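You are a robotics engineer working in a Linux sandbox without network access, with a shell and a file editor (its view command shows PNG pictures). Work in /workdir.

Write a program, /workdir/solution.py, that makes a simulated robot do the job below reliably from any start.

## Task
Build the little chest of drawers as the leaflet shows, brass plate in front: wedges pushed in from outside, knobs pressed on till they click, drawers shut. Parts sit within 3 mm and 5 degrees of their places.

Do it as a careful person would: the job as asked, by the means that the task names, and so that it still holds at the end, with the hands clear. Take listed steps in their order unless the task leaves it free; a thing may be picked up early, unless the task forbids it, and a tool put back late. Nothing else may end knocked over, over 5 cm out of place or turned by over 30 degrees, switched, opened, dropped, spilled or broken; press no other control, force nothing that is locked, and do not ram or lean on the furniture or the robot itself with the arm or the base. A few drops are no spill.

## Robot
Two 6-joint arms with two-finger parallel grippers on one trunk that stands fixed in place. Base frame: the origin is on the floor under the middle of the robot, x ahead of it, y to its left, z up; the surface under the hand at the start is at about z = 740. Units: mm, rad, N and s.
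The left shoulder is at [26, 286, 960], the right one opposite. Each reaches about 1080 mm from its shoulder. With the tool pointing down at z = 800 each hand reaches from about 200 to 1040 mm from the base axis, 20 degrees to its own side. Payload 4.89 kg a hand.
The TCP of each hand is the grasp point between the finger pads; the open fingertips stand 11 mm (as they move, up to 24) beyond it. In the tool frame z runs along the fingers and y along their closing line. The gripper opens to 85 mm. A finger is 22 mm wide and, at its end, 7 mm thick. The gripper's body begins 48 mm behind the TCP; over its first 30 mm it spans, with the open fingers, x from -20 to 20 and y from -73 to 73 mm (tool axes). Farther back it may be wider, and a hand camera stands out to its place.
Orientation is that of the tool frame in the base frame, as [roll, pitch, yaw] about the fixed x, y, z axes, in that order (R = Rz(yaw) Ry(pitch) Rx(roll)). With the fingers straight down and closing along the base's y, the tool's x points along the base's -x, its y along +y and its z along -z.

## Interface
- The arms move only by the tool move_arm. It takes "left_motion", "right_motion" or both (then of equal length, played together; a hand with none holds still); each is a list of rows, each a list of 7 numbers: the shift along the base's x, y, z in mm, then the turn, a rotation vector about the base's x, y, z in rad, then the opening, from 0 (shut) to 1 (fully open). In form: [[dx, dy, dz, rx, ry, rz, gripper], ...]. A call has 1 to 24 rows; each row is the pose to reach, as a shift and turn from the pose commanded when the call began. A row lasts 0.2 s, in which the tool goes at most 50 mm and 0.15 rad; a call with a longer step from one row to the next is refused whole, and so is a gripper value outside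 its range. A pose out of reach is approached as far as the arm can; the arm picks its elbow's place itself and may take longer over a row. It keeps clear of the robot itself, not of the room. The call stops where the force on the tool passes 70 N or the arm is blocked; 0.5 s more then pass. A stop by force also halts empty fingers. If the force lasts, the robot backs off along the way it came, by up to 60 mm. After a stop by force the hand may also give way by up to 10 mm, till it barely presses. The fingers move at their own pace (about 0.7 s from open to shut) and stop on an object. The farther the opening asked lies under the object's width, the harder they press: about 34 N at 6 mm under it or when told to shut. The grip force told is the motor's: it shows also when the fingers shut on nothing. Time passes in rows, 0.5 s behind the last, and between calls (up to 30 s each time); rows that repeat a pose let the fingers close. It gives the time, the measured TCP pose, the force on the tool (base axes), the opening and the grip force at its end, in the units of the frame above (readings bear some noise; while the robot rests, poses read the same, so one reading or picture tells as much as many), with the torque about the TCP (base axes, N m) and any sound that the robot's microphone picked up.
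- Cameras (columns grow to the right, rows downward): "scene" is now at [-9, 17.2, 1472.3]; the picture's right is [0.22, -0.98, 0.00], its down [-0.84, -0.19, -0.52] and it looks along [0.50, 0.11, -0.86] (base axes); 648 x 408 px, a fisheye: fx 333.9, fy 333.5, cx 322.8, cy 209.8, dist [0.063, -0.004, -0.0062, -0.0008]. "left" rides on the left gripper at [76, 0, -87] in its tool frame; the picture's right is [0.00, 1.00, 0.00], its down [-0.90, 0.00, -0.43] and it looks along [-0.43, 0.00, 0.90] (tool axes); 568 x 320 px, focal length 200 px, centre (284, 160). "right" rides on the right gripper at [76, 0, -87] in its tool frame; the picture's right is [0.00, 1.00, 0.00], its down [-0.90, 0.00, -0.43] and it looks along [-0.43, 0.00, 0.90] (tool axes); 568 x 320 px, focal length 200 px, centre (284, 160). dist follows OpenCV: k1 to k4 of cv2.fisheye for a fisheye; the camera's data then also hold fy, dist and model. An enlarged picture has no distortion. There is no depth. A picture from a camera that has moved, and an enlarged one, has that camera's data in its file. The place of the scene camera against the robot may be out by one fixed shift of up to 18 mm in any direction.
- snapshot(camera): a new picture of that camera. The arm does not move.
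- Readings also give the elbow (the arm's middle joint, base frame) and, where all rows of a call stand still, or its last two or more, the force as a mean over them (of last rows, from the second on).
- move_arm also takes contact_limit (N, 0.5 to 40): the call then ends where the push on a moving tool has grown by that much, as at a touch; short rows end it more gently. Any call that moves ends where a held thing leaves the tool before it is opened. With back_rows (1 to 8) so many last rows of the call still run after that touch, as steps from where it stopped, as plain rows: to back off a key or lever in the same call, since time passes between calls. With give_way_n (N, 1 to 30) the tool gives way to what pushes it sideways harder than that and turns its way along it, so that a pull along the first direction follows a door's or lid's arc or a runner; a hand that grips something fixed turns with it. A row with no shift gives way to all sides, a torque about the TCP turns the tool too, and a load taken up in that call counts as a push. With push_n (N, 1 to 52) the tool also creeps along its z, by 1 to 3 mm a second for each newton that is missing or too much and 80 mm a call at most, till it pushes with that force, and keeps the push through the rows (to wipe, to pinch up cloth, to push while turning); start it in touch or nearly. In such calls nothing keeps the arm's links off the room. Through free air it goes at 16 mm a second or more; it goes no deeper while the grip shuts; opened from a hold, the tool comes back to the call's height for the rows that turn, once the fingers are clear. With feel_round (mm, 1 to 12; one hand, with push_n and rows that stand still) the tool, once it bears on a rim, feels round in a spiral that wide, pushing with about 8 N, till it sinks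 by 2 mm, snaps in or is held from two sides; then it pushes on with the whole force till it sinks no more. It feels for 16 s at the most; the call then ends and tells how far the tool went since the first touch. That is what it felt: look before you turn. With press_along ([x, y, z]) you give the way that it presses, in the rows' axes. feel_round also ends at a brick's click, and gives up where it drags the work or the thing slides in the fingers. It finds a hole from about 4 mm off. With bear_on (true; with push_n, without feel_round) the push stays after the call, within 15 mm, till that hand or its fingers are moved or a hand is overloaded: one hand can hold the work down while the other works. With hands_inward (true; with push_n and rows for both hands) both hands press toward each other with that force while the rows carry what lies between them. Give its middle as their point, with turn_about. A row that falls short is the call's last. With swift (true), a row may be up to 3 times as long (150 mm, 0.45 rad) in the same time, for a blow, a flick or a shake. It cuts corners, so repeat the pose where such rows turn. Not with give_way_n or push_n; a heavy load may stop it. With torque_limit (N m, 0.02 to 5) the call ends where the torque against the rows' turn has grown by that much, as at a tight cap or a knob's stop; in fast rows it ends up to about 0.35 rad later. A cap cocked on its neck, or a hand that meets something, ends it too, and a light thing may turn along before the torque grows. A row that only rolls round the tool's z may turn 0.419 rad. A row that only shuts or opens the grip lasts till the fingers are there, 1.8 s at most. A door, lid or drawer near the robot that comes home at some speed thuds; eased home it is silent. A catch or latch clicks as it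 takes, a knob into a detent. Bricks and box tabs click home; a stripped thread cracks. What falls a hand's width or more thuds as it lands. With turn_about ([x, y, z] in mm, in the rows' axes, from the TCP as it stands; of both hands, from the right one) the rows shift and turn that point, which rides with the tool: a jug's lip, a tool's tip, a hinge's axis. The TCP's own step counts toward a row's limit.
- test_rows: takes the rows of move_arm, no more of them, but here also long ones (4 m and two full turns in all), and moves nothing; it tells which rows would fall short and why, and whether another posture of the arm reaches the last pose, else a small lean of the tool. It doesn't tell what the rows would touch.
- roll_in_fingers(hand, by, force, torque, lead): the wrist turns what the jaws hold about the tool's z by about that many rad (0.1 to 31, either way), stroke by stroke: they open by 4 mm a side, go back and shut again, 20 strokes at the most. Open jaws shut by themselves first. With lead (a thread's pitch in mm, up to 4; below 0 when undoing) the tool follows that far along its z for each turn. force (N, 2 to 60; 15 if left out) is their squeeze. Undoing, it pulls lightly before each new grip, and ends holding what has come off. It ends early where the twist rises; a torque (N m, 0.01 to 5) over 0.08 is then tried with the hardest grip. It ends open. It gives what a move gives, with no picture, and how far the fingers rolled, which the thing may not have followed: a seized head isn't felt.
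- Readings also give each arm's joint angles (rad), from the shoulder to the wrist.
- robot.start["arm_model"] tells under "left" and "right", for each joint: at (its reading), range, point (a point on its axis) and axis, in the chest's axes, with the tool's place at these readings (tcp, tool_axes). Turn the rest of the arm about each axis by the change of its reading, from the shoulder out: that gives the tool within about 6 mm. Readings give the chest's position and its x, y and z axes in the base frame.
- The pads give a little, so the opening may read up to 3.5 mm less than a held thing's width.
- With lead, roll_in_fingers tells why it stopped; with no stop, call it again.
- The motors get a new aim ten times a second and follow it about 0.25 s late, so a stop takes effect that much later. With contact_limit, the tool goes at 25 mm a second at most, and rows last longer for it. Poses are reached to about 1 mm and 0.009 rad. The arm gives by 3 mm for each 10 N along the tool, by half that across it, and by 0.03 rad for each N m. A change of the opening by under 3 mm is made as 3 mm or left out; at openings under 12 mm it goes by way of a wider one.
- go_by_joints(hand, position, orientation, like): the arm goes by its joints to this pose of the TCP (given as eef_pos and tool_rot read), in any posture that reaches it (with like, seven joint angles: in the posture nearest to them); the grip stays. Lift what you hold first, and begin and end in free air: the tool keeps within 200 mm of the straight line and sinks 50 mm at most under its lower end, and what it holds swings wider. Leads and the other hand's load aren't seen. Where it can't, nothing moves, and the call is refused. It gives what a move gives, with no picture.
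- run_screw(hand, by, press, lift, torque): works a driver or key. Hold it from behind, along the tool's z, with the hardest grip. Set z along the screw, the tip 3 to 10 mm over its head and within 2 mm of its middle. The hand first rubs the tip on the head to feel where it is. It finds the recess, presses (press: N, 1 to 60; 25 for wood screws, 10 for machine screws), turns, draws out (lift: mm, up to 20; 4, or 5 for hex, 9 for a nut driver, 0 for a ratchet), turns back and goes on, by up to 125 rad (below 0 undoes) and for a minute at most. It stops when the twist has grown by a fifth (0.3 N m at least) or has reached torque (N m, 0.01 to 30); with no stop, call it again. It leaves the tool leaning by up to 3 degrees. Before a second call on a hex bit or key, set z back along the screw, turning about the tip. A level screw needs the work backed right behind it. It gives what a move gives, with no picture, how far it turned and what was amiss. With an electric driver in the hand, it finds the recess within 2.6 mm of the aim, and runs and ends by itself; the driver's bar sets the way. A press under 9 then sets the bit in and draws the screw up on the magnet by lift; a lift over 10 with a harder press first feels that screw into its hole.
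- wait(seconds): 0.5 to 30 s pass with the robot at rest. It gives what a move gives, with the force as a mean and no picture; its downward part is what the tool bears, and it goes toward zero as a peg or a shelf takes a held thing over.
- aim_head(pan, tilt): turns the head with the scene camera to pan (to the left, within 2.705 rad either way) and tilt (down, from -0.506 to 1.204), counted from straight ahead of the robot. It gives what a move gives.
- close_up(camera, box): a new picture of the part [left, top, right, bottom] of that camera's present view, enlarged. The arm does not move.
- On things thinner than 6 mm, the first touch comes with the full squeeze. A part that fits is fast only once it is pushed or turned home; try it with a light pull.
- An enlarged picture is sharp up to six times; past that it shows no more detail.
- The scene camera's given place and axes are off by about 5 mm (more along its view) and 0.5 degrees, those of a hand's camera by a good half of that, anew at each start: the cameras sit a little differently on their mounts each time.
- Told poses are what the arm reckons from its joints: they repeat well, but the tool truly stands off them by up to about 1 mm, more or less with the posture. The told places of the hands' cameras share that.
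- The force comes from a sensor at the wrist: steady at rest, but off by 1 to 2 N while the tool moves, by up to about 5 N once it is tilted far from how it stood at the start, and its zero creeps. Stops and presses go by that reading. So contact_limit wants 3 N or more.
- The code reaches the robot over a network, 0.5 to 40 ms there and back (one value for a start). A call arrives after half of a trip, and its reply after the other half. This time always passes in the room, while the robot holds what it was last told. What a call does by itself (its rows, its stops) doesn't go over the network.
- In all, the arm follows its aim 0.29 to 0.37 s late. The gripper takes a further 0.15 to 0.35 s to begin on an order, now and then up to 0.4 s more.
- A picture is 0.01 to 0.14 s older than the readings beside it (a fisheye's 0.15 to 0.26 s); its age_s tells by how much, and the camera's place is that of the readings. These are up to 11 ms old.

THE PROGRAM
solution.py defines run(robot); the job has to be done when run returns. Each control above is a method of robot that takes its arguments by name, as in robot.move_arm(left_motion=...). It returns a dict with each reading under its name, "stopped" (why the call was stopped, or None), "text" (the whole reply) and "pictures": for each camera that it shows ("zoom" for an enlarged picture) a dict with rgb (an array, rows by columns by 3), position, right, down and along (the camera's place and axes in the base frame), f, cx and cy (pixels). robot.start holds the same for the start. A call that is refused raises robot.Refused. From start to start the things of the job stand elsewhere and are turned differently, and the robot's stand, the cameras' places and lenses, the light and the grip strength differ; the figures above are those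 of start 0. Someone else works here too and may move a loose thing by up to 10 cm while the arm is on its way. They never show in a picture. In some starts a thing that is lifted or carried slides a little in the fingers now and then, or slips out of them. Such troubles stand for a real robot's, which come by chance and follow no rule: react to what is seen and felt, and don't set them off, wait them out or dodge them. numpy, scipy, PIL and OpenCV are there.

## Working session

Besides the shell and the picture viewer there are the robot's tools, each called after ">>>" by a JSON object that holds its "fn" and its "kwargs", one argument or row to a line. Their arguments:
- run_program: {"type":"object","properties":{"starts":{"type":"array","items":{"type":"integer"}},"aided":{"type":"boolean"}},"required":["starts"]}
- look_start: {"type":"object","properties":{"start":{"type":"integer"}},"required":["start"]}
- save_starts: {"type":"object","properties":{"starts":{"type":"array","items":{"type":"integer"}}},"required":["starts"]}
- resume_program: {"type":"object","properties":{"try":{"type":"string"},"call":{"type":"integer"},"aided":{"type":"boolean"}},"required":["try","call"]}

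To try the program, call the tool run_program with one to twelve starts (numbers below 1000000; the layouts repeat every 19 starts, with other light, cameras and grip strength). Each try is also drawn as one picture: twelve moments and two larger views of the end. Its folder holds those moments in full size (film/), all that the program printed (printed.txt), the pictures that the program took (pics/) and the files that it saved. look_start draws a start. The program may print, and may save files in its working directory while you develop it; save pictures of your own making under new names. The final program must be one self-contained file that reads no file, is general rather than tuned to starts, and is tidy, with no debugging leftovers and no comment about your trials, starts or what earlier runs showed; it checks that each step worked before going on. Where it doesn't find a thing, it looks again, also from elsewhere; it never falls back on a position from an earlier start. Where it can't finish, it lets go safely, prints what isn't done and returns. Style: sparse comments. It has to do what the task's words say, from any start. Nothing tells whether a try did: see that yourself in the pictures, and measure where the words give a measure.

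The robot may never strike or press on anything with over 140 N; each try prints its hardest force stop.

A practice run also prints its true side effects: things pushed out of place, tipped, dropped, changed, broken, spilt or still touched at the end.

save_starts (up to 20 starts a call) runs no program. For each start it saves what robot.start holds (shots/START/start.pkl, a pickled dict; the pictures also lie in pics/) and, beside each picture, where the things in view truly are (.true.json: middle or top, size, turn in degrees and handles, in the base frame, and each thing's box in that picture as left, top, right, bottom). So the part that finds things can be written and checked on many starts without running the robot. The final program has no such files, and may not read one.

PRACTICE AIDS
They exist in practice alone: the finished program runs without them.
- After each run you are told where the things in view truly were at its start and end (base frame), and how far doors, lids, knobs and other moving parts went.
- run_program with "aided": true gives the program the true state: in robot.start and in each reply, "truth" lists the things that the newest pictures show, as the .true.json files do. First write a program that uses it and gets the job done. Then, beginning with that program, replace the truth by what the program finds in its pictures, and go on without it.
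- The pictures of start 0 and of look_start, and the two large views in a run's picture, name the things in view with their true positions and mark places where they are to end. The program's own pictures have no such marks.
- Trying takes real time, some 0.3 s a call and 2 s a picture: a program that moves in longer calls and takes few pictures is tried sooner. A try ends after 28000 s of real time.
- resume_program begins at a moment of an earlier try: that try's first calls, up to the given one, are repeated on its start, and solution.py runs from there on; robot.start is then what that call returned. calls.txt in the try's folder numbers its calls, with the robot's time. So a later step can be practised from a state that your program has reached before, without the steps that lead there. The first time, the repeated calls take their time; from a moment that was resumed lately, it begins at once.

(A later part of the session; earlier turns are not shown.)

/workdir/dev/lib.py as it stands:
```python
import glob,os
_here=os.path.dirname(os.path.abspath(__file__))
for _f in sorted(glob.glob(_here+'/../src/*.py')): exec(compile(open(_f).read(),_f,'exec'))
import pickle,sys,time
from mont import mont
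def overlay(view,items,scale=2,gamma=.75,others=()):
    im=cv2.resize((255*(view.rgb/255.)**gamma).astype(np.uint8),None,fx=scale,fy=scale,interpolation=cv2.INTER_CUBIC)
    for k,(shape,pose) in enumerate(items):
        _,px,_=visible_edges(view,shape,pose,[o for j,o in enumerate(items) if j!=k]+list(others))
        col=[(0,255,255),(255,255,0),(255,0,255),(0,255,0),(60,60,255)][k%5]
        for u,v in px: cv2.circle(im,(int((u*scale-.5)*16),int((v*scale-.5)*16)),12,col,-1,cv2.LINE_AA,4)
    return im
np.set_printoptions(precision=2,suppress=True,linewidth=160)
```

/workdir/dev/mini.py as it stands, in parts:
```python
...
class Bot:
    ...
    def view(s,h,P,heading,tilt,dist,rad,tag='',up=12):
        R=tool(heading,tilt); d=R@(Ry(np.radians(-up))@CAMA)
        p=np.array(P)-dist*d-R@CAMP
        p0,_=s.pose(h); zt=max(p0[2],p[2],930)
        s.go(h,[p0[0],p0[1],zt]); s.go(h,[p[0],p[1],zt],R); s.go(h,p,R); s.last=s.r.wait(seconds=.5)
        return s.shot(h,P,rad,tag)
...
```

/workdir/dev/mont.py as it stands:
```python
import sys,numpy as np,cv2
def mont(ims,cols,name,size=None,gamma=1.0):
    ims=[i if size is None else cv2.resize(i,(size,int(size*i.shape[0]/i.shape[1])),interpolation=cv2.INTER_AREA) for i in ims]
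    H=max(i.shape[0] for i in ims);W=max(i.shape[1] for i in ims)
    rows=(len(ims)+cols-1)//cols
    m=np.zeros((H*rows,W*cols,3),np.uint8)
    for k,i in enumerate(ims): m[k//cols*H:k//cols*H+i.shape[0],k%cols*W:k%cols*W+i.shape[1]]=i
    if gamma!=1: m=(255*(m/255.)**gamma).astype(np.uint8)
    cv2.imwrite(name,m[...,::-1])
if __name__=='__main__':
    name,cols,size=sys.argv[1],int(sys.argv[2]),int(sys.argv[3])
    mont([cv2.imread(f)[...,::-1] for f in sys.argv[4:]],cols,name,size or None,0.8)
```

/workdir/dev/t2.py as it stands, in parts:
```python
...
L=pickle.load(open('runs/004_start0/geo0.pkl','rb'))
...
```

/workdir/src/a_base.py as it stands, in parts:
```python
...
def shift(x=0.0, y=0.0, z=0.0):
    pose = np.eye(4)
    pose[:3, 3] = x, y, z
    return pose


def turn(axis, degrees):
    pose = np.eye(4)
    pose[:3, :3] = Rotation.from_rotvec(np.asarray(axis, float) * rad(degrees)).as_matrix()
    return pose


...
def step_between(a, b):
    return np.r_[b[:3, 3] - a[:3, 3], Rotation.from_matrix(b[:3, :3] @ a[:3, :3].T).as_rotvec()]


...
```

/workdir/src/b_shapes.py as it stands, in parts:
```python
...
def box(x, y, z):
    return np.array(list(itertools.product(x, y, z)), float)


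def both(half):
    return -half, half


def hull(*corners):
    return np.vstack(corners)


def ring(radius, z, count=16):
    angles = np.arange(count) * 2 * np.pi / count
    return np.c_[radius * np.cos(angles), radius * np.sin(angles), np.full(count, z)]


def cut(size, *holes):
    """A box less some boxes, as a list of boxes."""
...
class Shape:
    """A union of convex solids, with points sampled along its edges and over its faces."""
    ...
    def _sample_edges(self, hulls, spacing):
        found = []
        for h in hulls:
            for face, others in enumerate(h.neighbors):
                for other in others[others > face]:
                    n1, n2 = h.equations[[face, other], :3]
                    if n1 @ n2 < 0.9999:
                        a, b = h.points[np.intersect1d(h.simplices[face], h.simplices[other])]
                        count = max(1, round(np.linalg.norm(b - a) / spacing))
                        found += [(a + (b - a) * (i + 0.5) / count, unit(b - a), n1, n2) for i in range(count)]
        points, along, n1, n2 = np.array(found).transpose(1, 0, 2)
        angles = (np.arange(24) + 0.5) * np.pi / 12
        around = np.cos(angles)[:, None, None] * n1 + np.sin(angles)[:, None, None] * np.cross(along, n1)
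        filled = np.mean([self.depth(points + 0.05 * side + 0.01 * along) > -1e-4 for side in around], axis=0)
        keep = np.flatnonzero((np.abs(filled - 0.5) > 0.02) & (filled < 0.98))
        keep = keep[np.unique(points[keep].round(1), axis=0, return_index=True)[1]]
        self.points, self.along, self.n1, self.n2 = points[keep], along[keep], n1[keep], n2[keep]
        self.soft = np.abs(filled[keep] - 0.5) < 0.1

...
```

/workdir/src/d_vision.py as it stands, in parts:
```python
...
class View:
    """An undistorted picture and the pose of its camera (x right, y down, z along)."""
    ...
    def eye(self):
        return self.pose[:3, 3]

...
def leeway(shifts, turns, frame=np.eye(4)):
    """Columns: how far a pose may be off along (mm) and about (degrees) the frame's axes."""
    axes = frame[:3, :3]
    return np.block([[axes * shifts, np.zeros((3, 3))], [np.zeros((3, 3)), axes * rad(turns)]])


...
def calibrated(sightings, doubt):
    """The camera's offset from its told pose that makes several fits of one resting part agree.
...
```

>>> {"fn": "run_program", "kwargs": {
  "starts": [0,1,2,3,4,5,6,7,8,9],
  "aided": true
}}

```text
start 0: the program ran to its end; ended at 5 s after 10 calls; force stops 0; side effects: none; picture: runs/006_start0/film.png
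truly, at the start (base frame, mm): chest plinth middle [412.0, 33.0, 749.0], turned -99.0 degrees; left chest side middle [449.0, 305.0, 813.0], turned -83.0 degrees; right chest side middle [463.0, 186.0, 813.0], turned -83.0 degrees; chest partition middle [456.0, 245.0, 796.0], turned -83.0 degrees; chest backboard middle [537.0, 255.0, 789.0], turned -83.0 degrees; chest shelf middle [310.0, -328.0, 744.0], turned 169.0 degrees; chest shelf middle [464.0, -313.0, 744.0], turned -83.0 degrees; chest cover board middle [311.0, 260.0, 757.0], turned -89.0 degrees; tusk wedge middle [525.0, -20.0, 747.0], turned 161.0 degrees; tusk wedge middle [600.0, -97.0, 747.0], turned 114.0 degrees; small drawer middle [262.0, 7.0, 758.0], turned -69.0 degrees; small drawer middle [291.0, -164.0, 758.0], turned -120.0 degrees; small drawer middle [411.0, -118.0, 758.0], turned -104.0 degrees; small drawer middle [419.0, -222.0, 758.0], turned -96.0 degrees; drawer knob middle [636.0, -233.0, 763.0], turned -69.0 degrees; drawer knob middle [672.0, -219.0, 763.0], turned -69.0 degrees
truly, at the end (base frame, mm): chest plinth middle [412.0, 33.0, 749.0], turned -99.0 degrees; left chest side middle [449.0, 305.0, 813.0], turned -83.0 degrees; right chest side middle [463.0, 186.0, 813.0], turned -83.0 degrees; chest partition middle [456.0, 245.0, 796.0], turned -83.0 degrees; chest backboard middle [537.0, 255.0, 789.0], turned -83.0 degrees; chest shelf middle [310.0, -328.0, 744.0], turned 169.0 degrees; chest shelf middle [464.0, -313.0, 744.0], turned -83.0 degrees; chest cover board middle [311.0, 260.0, 757.0], turned -89.0 degrees; tusk wedge middle [525.0, -20.0, 747.0], turned 161.0 degrees; tusk wedge middle [600.0, -97.0, 747.0], turned 114.0 degrees; small drawer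 middle [262.0, 7.0, 758.0], turned -69.0 degrees; small drawer middle [291.0, -164.0, 758.0], turned -120.0 degrees; small drawer middle [411.0, -118.0, 758.0], turned -104.0 degrees; small drawer middle [419.0, -222.0, 758.0], turned -96.0 degrees; drawer knob middle [636.0, -233.0, 763.0], turned -69.0 degrees; drawer knob middle [672.0, -219.0, 763.0], turned -69.0 degrees
11.348698139190674

start 1: the program ran to its end; ended at 5 s after 10 calls; force stops 0; side effects: none; picture: runs/006_start1/film.png
truly, at the start (base frame, mm): chest plinth middle [692.0, 154.0, 749.0], turned 122.0 degrees; left chest side middle [924.0, 274.0, 813.0], turned -139.0 degrees; right chest side middle [834.0, 194.0, 813.0], turned -139.0 degrees; chest partition middle [879.0, 234.0, 796.0], turned -139.0 degrees; chest backboard middle [933.0, 173.0, 789.0], turned -139.0 degrees; chest shelf middle [378.0, 28.0, 744.0], turned -126.0 degrees; chest shelf middle [503.0, -130.0, 744.0], turned 137.0 degrees; chest cover board middle [864.0, 418.0, 757.0], turned 45.0 degrees; tusk wedge middle [729.0, -72.0, 747.0], turned -141.0 degrees; tusk wedge middle [676.0, -162.0, 747.0], turned 34.0 degrees; small drawer middle [525.0, 115.0, 758.0], turned -139.0 degrees; small drawer middle [485.0, 33.0, 758.0], turned -134.0 degrees; small drawer middle [629.0, 33.0, 758.0], turned -134.0 degrees; small drawer middle [600.0, -49.0, 758.0], turned -143.0 degrees; drawer knob middle [587.0, -183.0, 763.0], turned -145.0 degrees; drawer knob middle [609.0, -214.0, 763.0], turned -145.0 degrees
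truly, at the end (base frame, mm): chest plinth middle [692.0, 154.0, 749.0], turned 122.0 degrees; left chest side middle [924.0, 274.0, 813.0], turned -139.0 degrees; right chest side middle [834.0, 194.0, 813.0], turned -139.0 degrees; chest partition middle [879.0, 234.0, 796.0], turned -139.0 degrees; chest backboard middle [933.0, 173.0, 789.0], turned -139.0 degrees; chest shelf middle [378.0, 28.0, 744.0], turned -126.0 degrees; chest shelf middle [503.0, -130.0, 744.0], turned 137.0 degrees; chest cover board middle [864.0, 418.0, 757.0], turned 45.0 degrees; tusk wedge middle [729.0, -72.0, 747.0], turned -141.0 degrees; small drawer middle [525.0, 115.0, 758.0], turned -139.0 degrees; small drawer middle [485.0, 33.0, 758.0], turned -134.0 degrees; small drawer middle [629.0, 33.0, 758.0], turned -134.0 degrees; small drawer middle [600.0, -49.0, 758.0], turned -143.0 degrees; drawer knob middle [587.0, -183.0, 763.0], turned -145.0 degrees; drawer knob middle [556.0, -205.0, 763.0], turned -145.0 degrees; drawer knob middle [578.0, -236.0, 763.0], turned -145.0 degrees
15.754598140716553

start 2: the program ran to its end; ended at 5 s after 10 calls; force stops 0; side effects: none; picture: runs/006_start2/film.png
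truly, at the start (base frame, mm): chest plinth middle [674.0, 245.0, 749.0], turned 93.0 degrees; left chest side middle [963.0, 404.0, 813.0], turned -146.0 degrees; right chest side middle [864.0, 336.0, 813.0], turned -146.0 degrees; chest partition middle [913.0, 370.0, 796.0], turned -146.0 degrees; chest backboard middle [960.0, 303.0, 789.0], turned -146.0 degrees; chest shelf middle [355.0, 39.0, 744.0], turned -125.0 degrees; chest shelf middle [447.0, -33.0, 744.0], turned -125.0 degrees; chest cover board middle [802.0, 494.0, 757.0], turned -139.0 degrees; tusk wedge middle [706.0, 62.0, 747.0], turned -132.0 degrees; tusk wedge middle [645.0, 19.0, 747.0], turned 172.0 degrees; small drawer middle [484.0, 199.0, 758.0], turned -144.0 degrees; small drawer middle [449.0, 103.0, 758.0], turned -158.0 degrees; small drawer middle [580.0, 84.0, 758.0], turned -133.0 degrees; small drawer middle [561.0, -6.0, 758.0], turned -134.0 degrees; drawer knob middle [553.0, -99.0, 763.0], turned -144.0 degrees; drawer knob middle [575.0, -129.0, 763.0], turned -144.0 degrees
truly, at the end (base frame, mm): chest plinth middle [674.0, 245.0, 749.0], turned 93.0 degrees; left chest side middle [963.0, 404.0, 813.0], turned -146.0 degrees; right chest side middle [864.0, 336.0, 813.0], turned -146.0 degrees; chest partition middle [913.0, 370.0, 796.0], turned -146.0 degrees; chest backboard middle [960.0, 303.0, 789.0], turned -146.0 degrees; chest shelf middle [355.0, 39.0, 744.0], turned -125.0 degrees; chest shelf middle [447.0, -33.0, 744.0], turned -125.0 degrees; chest cover board middle [802.0, 494.0, 757.0], turned -139.0 degrees; tusk wedge middle [706.0, 62.0, 747.0], turned -132.0 degrees; tusk wedge middle [645.0, 19.0, 747.0], turned 172.0 degrees; small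 drawer middle [484.0, 199.0, 758.0], turned -144.0 degrees; small drawer middle [449.0, 103.0, 758.0], turned -158.0 degrees; small drawer middle [580.0, 84.0, 758.0], turned -133.0 degrees; small drawer middle [561.0, -6.0, 758.0], turned -134.0 degrees; drawer knob middle [553.0, -99.0, 763.0], turned -144.0 degrees; drawer knob middle [575.0, -129.0, 763.0], turned -144.0 degrees
16.08010721206665

start 3: the program ran to its end; ended at 5 s after 10 calls; force stops 0; side effects: none; picture: runs/006_start3/film.png
truly, at the start (base frame, mm): chest plinth middle [628.0, 215.0, 749.0], turned -76.0 degrees; left chest side middle [933.0, 338.0, 813.0], turned -124.0 degrees; right chest side middle [867.0, 238.0, 813.0], turned -124.0 degrees; chest partition middle [900.0, 288.0, 796.0], turned -124.0 degrees; chest backboard middle [968.0, 243.0, 789.0], turned -124.0 degrees; chest shelf middle [334.0, 18.0, 744.0], turned -174.0 degrees; chest shelf middle [431.0, -87.0, 744.0], turned -133.0 degrees; chest cover board middle [800.0, 414.0, 757.0], turned -128.0 degrees; tusk wedge middle [701.0, 78.0, 747.0], turned -171.0 degrees; tusk wedge middle [634.0, -115.0, 747.0], turned 20.0 degrees; small drawer middle [478.0, 164.0, 758.0], turned -130.0 degrees; small drawer middle [415.0, 111.0, 758.0], turned -125.0 degrees; small drawer middle [529.0, 66.0, 758.0], turned -128.0 degrees; small drawer middle [496.0, -20.0, 758.0], turned -144.0 degrees; drawer knob middle [515.0, -124.0, 763.0], turned -150.0 degrees; drawer knob middle [534.0, -157.0, 763.0], turned -150.0 degrees
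truly, at the end (base frame, mm): chest plinth middle [628.0, 215.0, 749.0], turned -76.0 degrees; left chest side middle [933.0, 338.0, 813.0], turned -124.0 degrees; right chest side middle [867.0, 238.0, 813.0], turned -124.0 degrees; chest partition middle [900.0, 288.0, 796.0], turned -124.0 degrees; chest backboard middle [968.0, 243.0, 789.0], turned -124.0 degrees; chest shelf middle [334.0, 18.0, 744.0], turned -174.0 degrees; chest shelf middle [431.0, -87.0, 744.0], turned -133.0 degrees; chest cover board middle [800.0, 414.0, 757.0], turned -128.0 degrees; tusk wedge middle [701.0, 78.0, 747.0], turned -171.0 degrees; tusk wedge middle [634.0, -115.0, 747.0], turned 20.0 degrees; small drawer middle [478.0, 164.0, 758.0], turned -130.0 degrees; small drawer middle [415.0, 111.0, 758.0], turned -125.0 degrees; small drawer middle [529.0, 66.0, 758.0], turned -128.0 degrees; small drawer middle [496.0, -20.0, 758.0], turned -144.0 degrees; drawer knob middle [515.0, -124.0, 763.0], turned -150.0 degrees; drawer knob middle [534.0, -157.0, 763.0], turned -150.0 degrees
15.575615167617798

start 4: the program ran to its end; ended at 5 s after 10 calls; force stops 0; side effects: none; picture: runs/006_start4/film.png
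truly, at the start (base frame, mm): chest plinth middle [737.0, -14.0, 749.0], turned 136.0 degrees; left chest side middle [860.0, 203.0, 813.0], turned -150.0 degrees; right chest side middle [756.0, 143.0, 813.0], turned -150.0 degrees; chest partition middle [808.0, 173.0, 796.0], turned -150.0 degrees; chest backboard middle [849.0, 102.0, 789.0], turned -150.0 degrees; chest shelf middle [517.0, 171.0, 744.0], turned 19.0 degrees; chest shelf middle [648.0, -261.0, 744.0], turned -145.0 degrees; chest cover board middle [733.0, 339.0, 757.0], turned 35.0 degrees; tusk wedge middle [722.0, -136.0, 747.0], turned -129.0 degrees; tusk wedge middle [565.0, -151.0, 747.0], turned -81.0 degrees; small drawer middle [591.0, 94.0, 758.0], turned -133.0 degrees; small drawer middle [457.0, 16.0, 758.0], turned -136.0 degrees; small drawer middle [608.0, -36.0, 758.0], turned -132.0 degrees; small drawer middle [459.0, -82.0, 758.0], turned -136.0 degrees; drawer knob middle [490.0, -175.0, 763.0], turned -121.0 degrees; drawer knob middle [534.0, -168.0, 747.0], turned 157.0 degrees
truly, at the end (base frame, mm): chest plinth middle [737.0, -14.0, 749.0], turned 136.0 degrees; left chest side middle [860.0, 203.0, 813.0], turned -150.0 degrees; right chest side middle [756.0, 143.0, 813.0], turned -150.0 degrees; chest partition middle [808.0, 173.0, 796.0], turned -150.0 degrees; chest backboard middle [849.0, 102.0, 789.0], turned -150.0 degrees; chest shelf middle [517.0, 171.0, 744.0], turned 19.0 degrees; chest shelf middle [648.0, -261.0, 744.0], turned -145.0 degrees; chest cover board middle [733.0, 339.0, 757.0], turned 35.0 degrees; tusk wedge middle [722.0, -136.0, 747.0], turned -129.0 degrees; tusk wedge middle [565.0, -151.0, 747.0], turned -81.0 degrees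; small drawer middle [591.0, 94.0, 758.0], turned -133.0 degrees; small drawer middle [457.0, 16.0, 758.0], turned -136.0 degrees; small drawer middle [608.0, -36.0, 758.0], turned -132.0 degrees; small drawer middle [459.0, -82.0, 758.0], turned -136.0 degrees; drawer knob middle [490.0, -175.0, 763.0], turned -121.0 degrees; drawer knob middle [534.0, -168.0, 747.0], turned 157.0 degrees
11.542710781097412

start 5: the program ran to its end; ended at 5 s after 10 calls; force stops 0; side effects: none; picture: runs/006_start5/film.png
truly, at the start (base frame, mm): chest plinth middle [728.0, -42.0, 749.0], turned 178.0 degrees; left chest side middle [882.0, 212.0, 813.0], turned -134.0 degrees; right chest side middle [798.0, 126.0, 813.0], turned -134.0 degrees; chest partition middle [840.0, 169.0, 796.0], turned -134.0 degrees; chest backboard middle [899.0, 112.0, 789.0], turned -134.0 degrees; chest shelf middle [347.0, -153.0, 744.0], turned -35.0 degrees; chest shelf middle [473.0, -266.0, 744.0], turned -123.0 degrees; chest cover board middle [758.0, 283.0, 757.0], turned -140.0 degrees; tusk wedge middle [669.0, -182.0, 747.0], turned -131.0 degrees; tusk wedge middle [646.0, -304.0, 747.0], turned -74.0 degrees; small drawer middle [545.0, 47.0, 758.0], turned -132.0 degrees; small drawer middle [419.0, -25.0, 758.0], turned -130.0 degrees; small drawer middle [585.0, -127.0, 758.0], turned -130.0 degrees; small drawer middle [467.0, -126.0, 758.0], turned -154.0 degrees; drawer knob middle [571.0, -331.0, 763.0], turned -142.0 degrees; drawer knob middle [594.0, -361.0, 763.0], turned -142.0 degrees
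truly, at the end (base frame, mm): chest plinth middle [728.0, -42.0, 749.0], turned 178.0 degrees; left chest side middle [882.0, 212.0, 813.0], turned -134.0 degrees; right chest side middle [798.0, 126.0, 813.0], turned -134.0 degrees; chest partition middle [840.0, 169.0, 796.0], turned -134.0 degrees; chest backboard middle [899.0, 112.0, 789.0], turned -134.0 degrees; chest shelf middle [347.0, -153.0, 744.0], turned -35.0 degrees; chest shelf middle [473.0, -266.0, 744.0], turned -123.0 degrees; chest cover board middle [758.0, 283.0, 757.0], turned -140.0 degrees; tusk wedge middle [669.0, -182.0, 747.0], turned -131.0 degrees; tusk wedge middle [646.0, -304.0, 747.0], turned -74.0 degrees; small drawer middle [545.0, 47.0, 758.0], turned -132.0 degrees; small drawer middle [419.0, -25.0, 758.0], turned -130.0 degrees; small drawer middle [585.0, -127.0, 758.0], turned -130.0 degrees; small drawer middle [467.0, -126.0, 758.0], turned -154.0 degrees; drawer knob middle [571.0, -331.0, 763.0], turned -142.0 degrees; drawer knob middle [594.0, -361.0, 763.0], turned -142.0 degrees
14.80430293083191

start 6: the program ran to its end; ended at 5 s after 10 calls; force stops 0; side effects: none; picture: runs/006_start6/film.png
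truly, at the start (base frame, mm): chest plinth middle [730.0, -6.0, 749.0], turned -42.0 degrees; left chest side middle [936.0, 132.0, 813.0], turned -128.0 degrees; right chest side middle [862.0, 38.0, 813.0], turned -128.0 degrees; chest partition middle [899.0, 85.0, 796.0], turned -128.0 degrees; chest backboard middle [963.0, 34.0, 789.0], turned -128.0 degrees; chest shelf middle [361.0, -207.0, 744.0], turned -155.0 degrees; chest shelf middle [434.0, -329.0, 744.0], turned -133.0 degrees; chest cover board middle [777.0, 223.0, 757.0], turned -127.0 degrees; tusk wedge middle [691.0, -283.0, 747.0], turned -126.0 degrees; tusk wedge middle [560.0, -260.0, 747.0], turned 96.0 degrees; small drawer middle [567.0, -57.0, 758.0], turned -128.0 degrees; small drawer middle [444.0, -66.0, 758.0], turned -152.0 degrees; small drawer middle [649.0, -155.0, 758.0], turned -104.0 degrees; small drawer middle [486.0, -193.0, 758.0], turned -131.0 degrees; drawer knob middle [531.0, -341.0, 763.0], turned -138.0 degrees; drawer knob middle [557.0, -369.0, 763.0], turned -138.0 degrees
truly, at the end (base frame, mm): chest plinth middle [730.0, -6.0, 749.0], turned -42.0 degrees; left chest side middle [936.0, 132.0, 813.0], turned -128.0 degrees; right chest side middle [862.0, 38.0, 813.0], turned -128.0 degrees; chest partition middle [899.0, 85.0, 796.0], turned -128.0 degrees; chest backboard middle [963.0, 34.0, 789.0], turned -128.0 degrees; chest shelf middle [361.0, -207.0, 744.0], turned -155.0 degrees; chest shelf middle [434.0, -329.0, 744.0], turned -133.0 degrees; chest cover board middle [777.0, 223.0, 757.0], turned -127.0 degrees; tusk wedge middle [691.0, -283.0, 747.0], turned -126.0 degrees; tusk wedge middle [560.0, -260.0, 747.0], turned 96.0 degrees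; small drawer middle [567.0, -57.0, 758.0], turned -128.0 degrees; small drawer middle [444.0, -66.0, 758.0], turned -152.0 degrees; small drawer middle [649.0, -155.0, 758.0], turned -104.0 degrees; small drawer middle [486.0, -193.0, 758.0], turned -131.0 degrees; drawer knob middle [531.0, -341.0, 763.0], turned -138.0 degrees; drawer knob middle [557.0, -369.0, 763.0], turned -138.0 degrees
16.314714431762695

start 7: the program ran to its end; ended at 5 s after 10 calls; force stops 0; side effects: none; picture: runs/006_start7/film.png
truly, at the start (base frame, mm): chest plinth middle [689.0, -109.0, 749.0], turned -48.0 degrees; left chest side middle [835.0, 97.0, 813.0], turned -112.0 degrees; right chest side middle [790.0, -15.0, 813.0], turned -112.0 degrees; chest partition middle [812.0, 41.0, 796.0], turned -112.0 degrees; chest backboard middle [888.0, 11.0, 789.0], turned -112.0 degrees; chest shelf middle [327.0, -232.0, 744.0], turned 48.0 degrees; chest shelf middle [543.0, -408.0, 744.0], turned 118.0 degrees; chest cover board middle [783.0, 237.0, 757.0], turned -130.0 degrees; tusk wedge middle [660.0, -238.0, 747.0], turned 115.0 degrees; tusk wedge middle [611.0, -321.0, 747.0], turned 5.0 degrees; small drawer middle [492.0, -72.0, 758.0], turned -140.0 degrees; small drawer middle [390.0, -162.0, 758.0], turned -123.0 degrees; small drawer middle [572.0, -146.0, 758.0], turned -134.0 degrees; small drawer middle [529.0, -247.0, 758.0], turned -152.0 degrees; drawer knob middle [463.0, -300.0, 763.0], turned -152.0 degrees; board holder middle [836.0, 32.0, 751.0], turned -112.0 degrees
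truly, at the end (base frame, mm): chest plinth middle [689.0, -109.0, 749.0], turned -48.0 degrees; left chest side middle [835.0, 97.0, 813.0], turned -112.0 degrees; right chest side middle [790.0, -15.0, 813.0], turned -112.0 degrees; chest partition middle [812.0, 41.0, 796.0], turned -112.0 degrees; chest backboard middle [888.0, 11.0, 789.0], turned -112.0 degrees; chest shelf middle [327.0, -232.0, 744.0], turned 48.0 degrees; chest shelf middle [543.0, -408.0, 744.0], turned 118.0 degrees; chest cover board middle [783.0, 237.0, 757.0], turned -130.0 degrees; tusk wedge middle [660.0, -238.0, 747.0], turned 115.0 degrees; tusk wedge middle [611.0, -321.0, 747.0], turned 5.0 degrees; small drawer middle [492.0, -72.0, 758.0], turned -140.0 degrees; small drawer middle [390.0, -162.0, 758.0], turned -123.0 degrees; small drawer middle [572.0, -146.0, 758.0], turned -134.0 degrees; small drawer middle [529.0, -247.0, 758.0], turned -152.0 degrees; drawer knob middle [446.0, -266.0, 763.0], turned -152.0 degrees; drawer knob middle [463.0, -300.0, 763.0], turned -152.0 degrees
16.66314458847046

start 8: the program ran to its end; ended at 5 s after 10 calls; force stops 0; side effects: none; picture: runs/006_start8/film.png
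truly, at the start (base frame, mm): chest plinth middle [659.0, 116.0, 749.0], turned -135.0 degrees; left chest side middle [943.0, 275.0, 813.0], turned -136.0 degrees; right chest side middle [857.0, 192.0, 813.0], turned -136.0 degrees; chest partition middle [900.0, 233.0, 796.0], turned -136.0 degrees; chest backboard middle [957.0, 174.0, 789.0], turned -136.0 degrees; chest shelf middle [308.0, -78.0, 744.0], turned 134.0 degrees; chest shelf middle [424.0, -157.0, 744.0], turned -130.0 degrees; chest cover board middle [759.0, 338.0, 757.0], turned -143.0 degrees; tusk wedge middle [683.0, -7.0, 747.0], turned 138.0 degrees; tusk wedge middle [610.0, -161.0, 747.0], turned -163.0 degrees; small drawer middle [477.0, 110.0, 758.0], turned -134.0 degrees; small drawer middle [425.0, -19.0, 758.0], turned -153.0 degrees; small drawer middle [539.0, -1.0, 758.0], turned -115.0 degrees; small drawer middle [510.0, -106.0, 758.0], turned -125.0 degrees; drawer knob middle [509.0, -210.0, 763.0], turned -144.0 degrees; drawer knob middle [531.0, -241.0, 763.0], turned -144.0 degrees
truly, at the end (base frame, mm): chest plinth middle [659.0, 116.0, 749.0], turned -135.0 degrees; left chest side middle [943.0, 275.0, 813.0], turned -136.0 degrees; right chest side middle [857.0, 192.0, 813.0], turned -136.0 degrees; chest partition middle [900.0, 233.0, 796.0], turned -136.0 degrees; chest backboard middle [957.0, 174.0, 789.0], turned -136.0 degrees; chest shelf middle [308.0, -78.0, 744.0], turned 134.0 degrees; chest shelf middle [424.0, -157.0, 744.0], turned -130.0 degrees; chest cover board middle [759.0, 338.0, 757.0], turned -143.0 degrees; tusk wedge middle [683.0, -7.0, 747.0], turned 138.0 degrees; tusk wedge middle [610.0, -161.0, 747.0], turned -163.0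 degrees; small drawer middle [477.0, 110.0, 758.0], turned -134.0 degrees; small drawer middle [425.0, -19.0, 758.0], turned -153.0 degrees; small drawer middle [539.0, -1.0, 758.0], turned -115.0 degrees; small drawer middle [510.0, -106.0, 758.0], turned -125.0 degrees; drawer knob middle [509.0, -210.0, 763.0], turned -144.0 degrees; drawer knob middle [531.0, -241.0, 763.0], turned -144.0 degrees
15.87120509147644

start 9: the program ran to its end; ended at 5 s after 10 calls; force stops 0; side effects: none; picture: runs/006_start9/film.png
truly, at the start (base frame, mm): chest plinth middle [718.0, 125.0, 749.0], turned 61.0 degrees; left chest side middle [956.0, 340.0, 813.0], turned -162.0 degrees; right chest side middle [842.0, 302.0, 813.0], turned -162.0 degrees; chest partition middle [899.0, 321.0, 796.0], turned -162.0 degrees; chest backboard middle [925.0, 244.0, 789.0], turned -162.0 degrees; chest shelf middle [351.0, -6.0, 744.0], turned 19.0 degrees; chest shelf middle [590.0, -252.0, 744.0], turned -38.0 degrees; chest cover board middle [770.0, 440.0, 757.0], turned -145.0 degrees; tusk wedge middle [642.0, -43.0, 747.0], turned 133.0 degrees; tusk wedge middle [599.0, -96.0, 747.0], turned -128.0 degrees; small drawer middle [512.0, 143.0, 758.0], turned -121.0 degrees; small drawer middle [440.0, 93.0, 758.0], turned -131.0 degrees; small drawer middle [577.0, 26.0, 758.0], turned -142.0 degrees; small drawer middle [491.0, -8.0, 758.0], turned -116.0 degrees; drawer knob middle [504.0, -154.0, 763.0], turned -121.0 degrees; drawer knob middle [537.0, -173.0, 763.0], turned -121.0 degrees
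truly, at the end (base frame, mm): chest plinth middle [718.0, 125.0, 749.0], turned 61.0 degrees; left chest side middle [956.0, 340.0, 813.0], turned -162.0 degrees; right chest side middle [842.0, 302.0, 813.0], turned -162.0 degrees; chest partition middle [899.0, 321.0, 796.0], turned -162.0 degrees; chest backboard middle [925.0, 244.0, 789.0], turned -162.0 degrees; chest shelf middle [351.0, -6.0, 744.0], turned 19.0 degrees; chest shelf middle [590.0, -252.0, 744.0], turned -38.0 degrees; chest cover board middle [770.0, 440.0, 757.0], turned -145.0 degrees; tusk wedge middle [642.0, -43.0, 747.0], turned 133.0 degrees; tusk wedge middle [599.0, -96.0, 747.0], turned -128.0 degrees; small drawer middle [512.0, 143.0, 758.0], turned -121.0 degrees; small drawer middle [440.0, 93.0, 758.0], turned -131.0 degrees; small drawer middle [577.0, 26.0, 758.0], turned -142.0 degrees; small drawer middle [491.0, -8.0, 758.0], turned -116.0 degrees; drawer knob middle [504.0, -154.0, 763.0], turned -121.0 degrees; drawer knob middle [537.0, -173.0, 763.0], turned -121.0 degrees
15.698413610458374
```

```bash
cd /workdir; ls runs; tail -qn1 runs/*/printed.txt | cut -c1-50
```

```text
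002_start3
003_start3
004_start0
005_start0
006_start0
006_start1
006_start2
006_start3
006_start4
006_start5
006_start6
006_start7
006_start8
006_start9
taken dict_keys(['scene'])
3.81 times; it has an f, cx and cy of its own {'po
/workdir/runs/004_start0
375.54903960227966 331.3
11.348698139190674
15.754598140716553
16.08010721206665
15.575615167617798
11.542710781097412
14.80430293083191
16.314714431762695
16.66314458847046
15.87120509147644
15.698413610458374
```

```bash
cd /workdir; cat >> src/d_vision.py <<'E'

def stitched(pictures, f=900.0):
    """One picture from several enlargements of the same camera's view."""
    spans = [(np.array([(0, 0), p['rgb'].shape[1::-1]]) - (p['cx'], p['cy'])) * f / p['f'] for p in pictures]
    low, high = np.min(spans, axis=(0, 1)), np.max(spans, axis=(0, 1))
    width, height = (high - low).astype(int)
    total, weight = np.zeros((height, width, 3), np.float32), np.full((height, width, 1), 1e-6, np.float32)
    for picture, span in zip(pictures, spans):
        scale = f / picture['f']
        warp = np.c_[np.eye(2) * scale, span[0] - low + (scale - 1) / 2]
        rows, columns = (np.minimum(np.arange(n), np.arange(n)[::-1]) for n in picture['rgb'].shape[:2])
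        fade = cv2.warpAffine(np.minimum.outer(rows, columns).astype(np.float32), warp, (width, height))[..., None]
        total += fade * cv2.warpAffine(picture['rgb'], warp, (width, height), borderMode=cv2.BORDER_REPLICATE)
        weight += fade
    return {**pictures[0], 'rgb': (total / weight).astype(np.uint8), 'f': f, 'cx': -low[0], 'cy': -low[1]}

E
cat > dev/t4.py <<'E'
from lib import *
ims=[]
for s in (0,4,5,6):
    d=pickle.load(open(f'runs/006_start{s}/survey.pkl','rb'))
    if s==0: print([(p['f'],p['cx'],p['cy']) for p in d['pics']])
    p=stitched(d['pics'][1:]); print(p['rgb'].shape); ims.append(p['rgb'])
mont(ims,2,'pics/m1.png',size=950)
E
python3 dev/t4.py
```

```text
[(333.9, 322.8, 209.8), (729.9, 836.6, 617.2), (1019.3, 319.5, 653.3), (722.7, -192.3, 615.8), (746.1, 840.8, 62.3), (1035.2, 319.5, 31.5), (739.3, -197.0, 63.2)]
(1478, 2078, 3)
(1478, 2078, 3)
(1478, 2078, 3)
(1478, 2078, 3)
```

View /workdir/pics/m1.png

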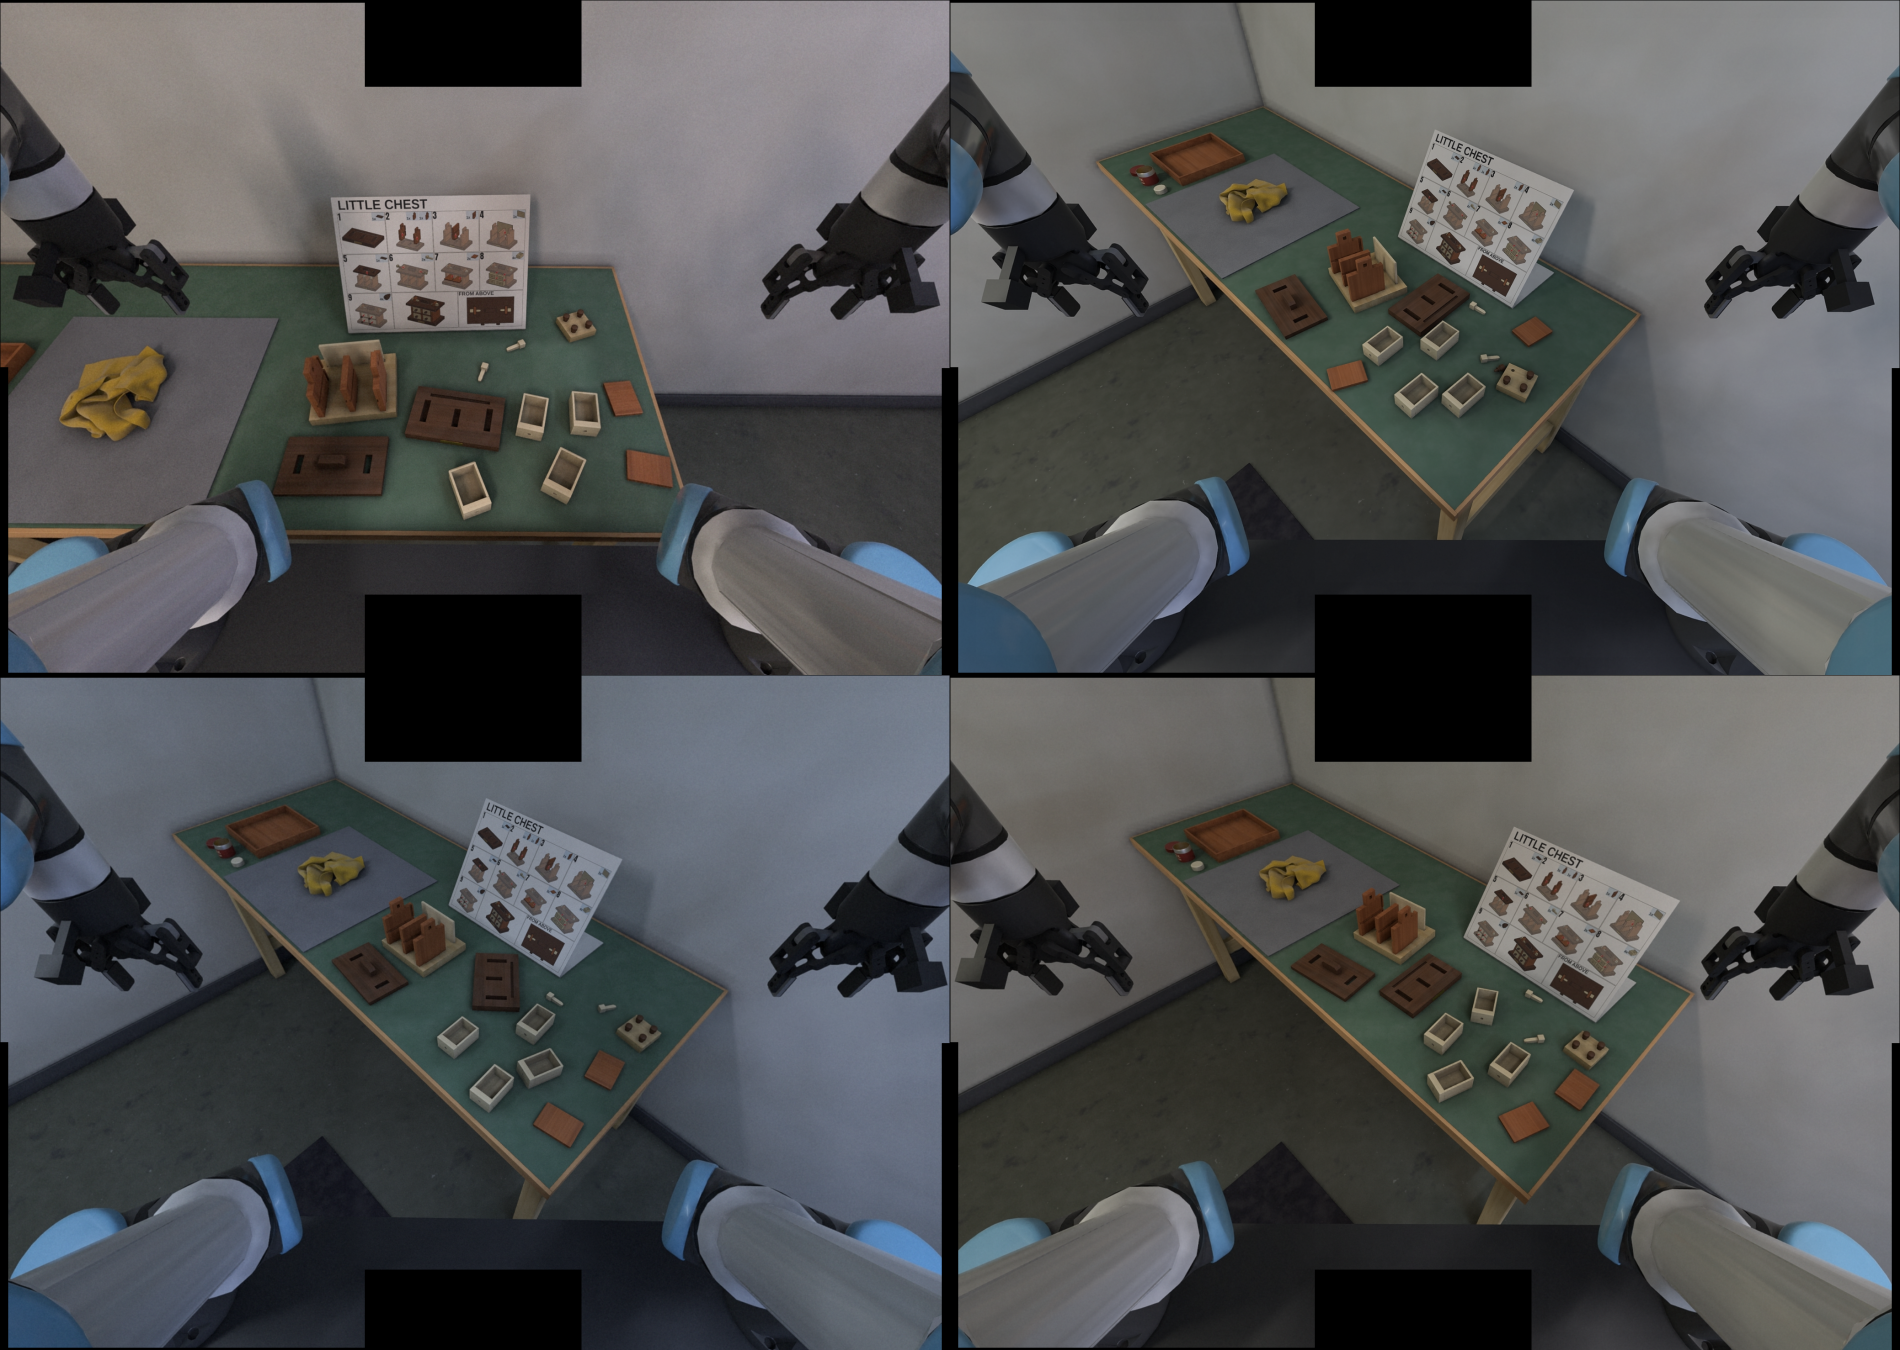

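```bash
cd /workdir; python3 - <<'E'
import json
seen=set()
for s in range(19):
    for c in ['scene','left','right']:
        for t in json.load(open(f'shots/{s}/pics/000_{c}.true.json'))['things']:
            k=(t['name'],tuple(t['size']),t['tilt'])
            if k not in seen and (s>0): print(s,t) if t['name'] in('leaflet','board holder','drawer knob') or 'holder' in t['name'] else 0
            seen.add(k)
E
cat > src/c_parts.py <<'E'

# ---------------------------------------------------------------- the parts
# Axes as in the finished chest: x to the right, y to the back, z up, from the middle of the plinth's top.

HEIGHT = 81.2
SHELF_LEVEL = 36.45
FRONT = -46.0
SHELF_GROOVE = (both(50), (SHELF_LEVEL, 45.15))
BACK_GROOVE = (35.0, 41.7)


def tenon(half):
    return hull(box(both(6), both(half), (-12.8, 0)), box(both(4.8), both(half - 1.2), (-14,)))


def side_solids(inward):
    groove = sorted((2.5 * inward, 7 * inward))
    return (cut((both(6), both(46), (0, HEIGHT)), (groove, *SHELF_GROOVE), (groove, BACK_GROOVE, (-1, 90)))
            + cut((both(6), both(18), (HEIGHT, 111)), (both(7), both(4.3), (93.2, 102.1)))
            + [hull(box(both(6), both(18), (111,)), box(both(4), both(16), (114,))), tenon(25)])


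SOLIDS = {
    'plinth': cut((both(92), both(56), (-18, 0)), ((-70.3, -57.7), both(25.3), (-15, 1)), ((57.7, 70.3), both(25.3), (-15, 1)),
                  (both(6.3), (-26.3, 14.3), (-15, 1)), (both(62), BACK_GROOVE, (-4, 1))),
    'left side': side_solids(1),
    'right side': side_solids(-1),
    'partition': cut((both(6), both(40), (0, HEIGHT)), ((2.5, 7), *SHELF_GROOVE), ((-7, -2.5), *SHELF_GROOVE)) + [tenon(20)],
    'back': [hull(box(both(61), both(3), (-2.8, 81)), box(both(59.8), both(1.8), (-4,)))],
    'cover': cut((both(96), both(56), (0, 12)), ((-70.4, -57.6), both(18.4), (-1, 13)), ((57.6, 70.4), both(18.4), (-1, 13)))
    + [hull(box(both(26), both(8), (12, 29.4)), box(both(20), both(8), (34,)))],
    'wedge': [hull(box((-22, -8), both(6.4), (0.6, 13.4)), box((-21.4, -8.6), both(7), (0.6, 13.4)), box((-21.4, -8.6), both(6.4), (0, 14))),
              hull(box((-8.3,), both(4), (0, 9.45)), box((17.8,), both(4), (0, 7.55)), box((22,), both(2.6), (1, 6)))],
    'shelf': [hull(box(both(29.15), both(38.7), (0, 8)), box(both(27.9), both(40), (1.25, 6.75)))],
    'drawer': cut((both(25.45), (-40, 38), (0, 35.9)), (both(21.5), (-28, 35.2), (4.2, 40)))
    + [hull(box(both(25.45), (38,), (0, 35.9)), box(both(24.4), (40,), (1, 34.9)))],
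    'knob': [hull(ring(2, -8), ring(3, -6), ring(3, 0)), hull(ring(5.5, 0), ring(4.5, 5.5)),
             hull(ring(4.5, 5.5), ring(7.5, 8.6), ring(7.5, 16.5), ring(5, 18))],
    'rack': [box(both(75), (-50, 100), (-22, 0))],
    'knob block': [box(both(34), both(34), (-18, 0))],
    'leaflet': [hull(box(both(180), (0,), (0,)), box(both(180), (97,), (266,)), box(both(180), (120,), (0,)))],
}
SPACING = {'wedge': 0.8, 'knob': 0.7, 'drawer': 1.5, 'leaflet': 6.0}
SHAPES = {kind: Shape(solids, SPACING.get(kind, 2.0)) for kind, solids in SOLIDS.items()}

E
python3 - <<'E'
import re
s=open('/workdir/src/b_shapes.py').read()
s=s.replace("count = max(1, round(np.linalg.norm(b - a) / spacing))","count = max(1, round(1.4 * (np.linalg.norm(b - a) / spacing) ** 0.8))")
open('/workdir/src/b_shapes.py','w').write(s)
E
cat > dev/t5.py <<'E'
from t2 import *
off=pickle.load(open('dev/off_right0.pkl','rb'))
def rack(p): return Shape([box(both(p['w']),(p['y0'],p['y1']),(-p['h'],0))])
T=shift(456,245,762)@turn(Z,-83)
oth=[(SHAPES['left side'],T@shift(-60,0,1)),(SHAPES['right side'],T@shift(60,0,1)),(SHAPES['partition'],T@shift(0,0,1)),(SHAPES['back'],T@shift(0,82,-12))]
V=[View(L[i]['pic']) for i in (16,17,18,19,20)]
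sg=[(v,Fit([v],Shape(SOLIDS['left side']+[s+[120,0,0] for s in SOLIDS['right side']]),oth[0][1],leeway([5,5,5],[1,1,1]),[(SHAPES['rack'],T)]+oth[2:])) for v in V]
offl,T2=calibrated(sg,np.array([2,2,2,.005,.005,.005])); print(step_between(np.eye(4),offl)*[1,1,1,57.3,57.3,57.3],T2[:3,3],[f.match for v,f in sg])
pickle.dump(offl,open('dev/off_left0.pkl','wb'))
V=[View(L[i]['pic'],offl) for i in (16,17,18,19,20)]
ims=[overlay(v,[(SHAPES['rack'],T)]+oth)[:,200:940] for v in V[:4]]
V2=[View(L[i]['pic'],off) for i in (7,8)]
K=shift(636,-233,758)@turn(Z,-69)@shift(-19,19)
for v in V2: ims.append(overlay(v,[(SHAPES['knob block'],K)]+[(SHAPES['knob'],K@shift(a,b)) for a in(-19,19) for b in (-19,19)])[:,200:940])
mont(ims,3,'pics/m1.png',size=620)
E
python3 dev/t5.py
```

```text
4 {'name': 'drawer knob', 'centre': [534.0, -168.0, 747.0], 'size': [15.0, 15.0, 26.0], 'yaw': 157.0, 'tilt': 90, 'foot_top_z': [740.0, 755.0]}
7 {'name': 'board holder', 'centre': [836.0, 32.0, 751.0], 'size': [170.0, 150.0, 22.0], 'yaw': -112.0, 'tilt': 0, 'foot_top_z': [740.0, 762.0], 'box': [323, 100, 390, 147]}
14 {'name': 'drawer knob', 'centre': [666.0, -250.0, 746.0], 'size': [15.0, 15.0, 26.0], 'yaw': 41.0, 'tilt': 76, 'foot_top_z': [734.0, 758.0]}
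[1.96 0.78 2.56 0.23 0.08 0.11] [448.72 303.86 762.68] [np.float64(0.7698974277863245), np.float64(0.7308412867205607), np.float64(0.808829097194445), np.float64(0.7490847135409056), np.float64(0.7103754671881737)]
```

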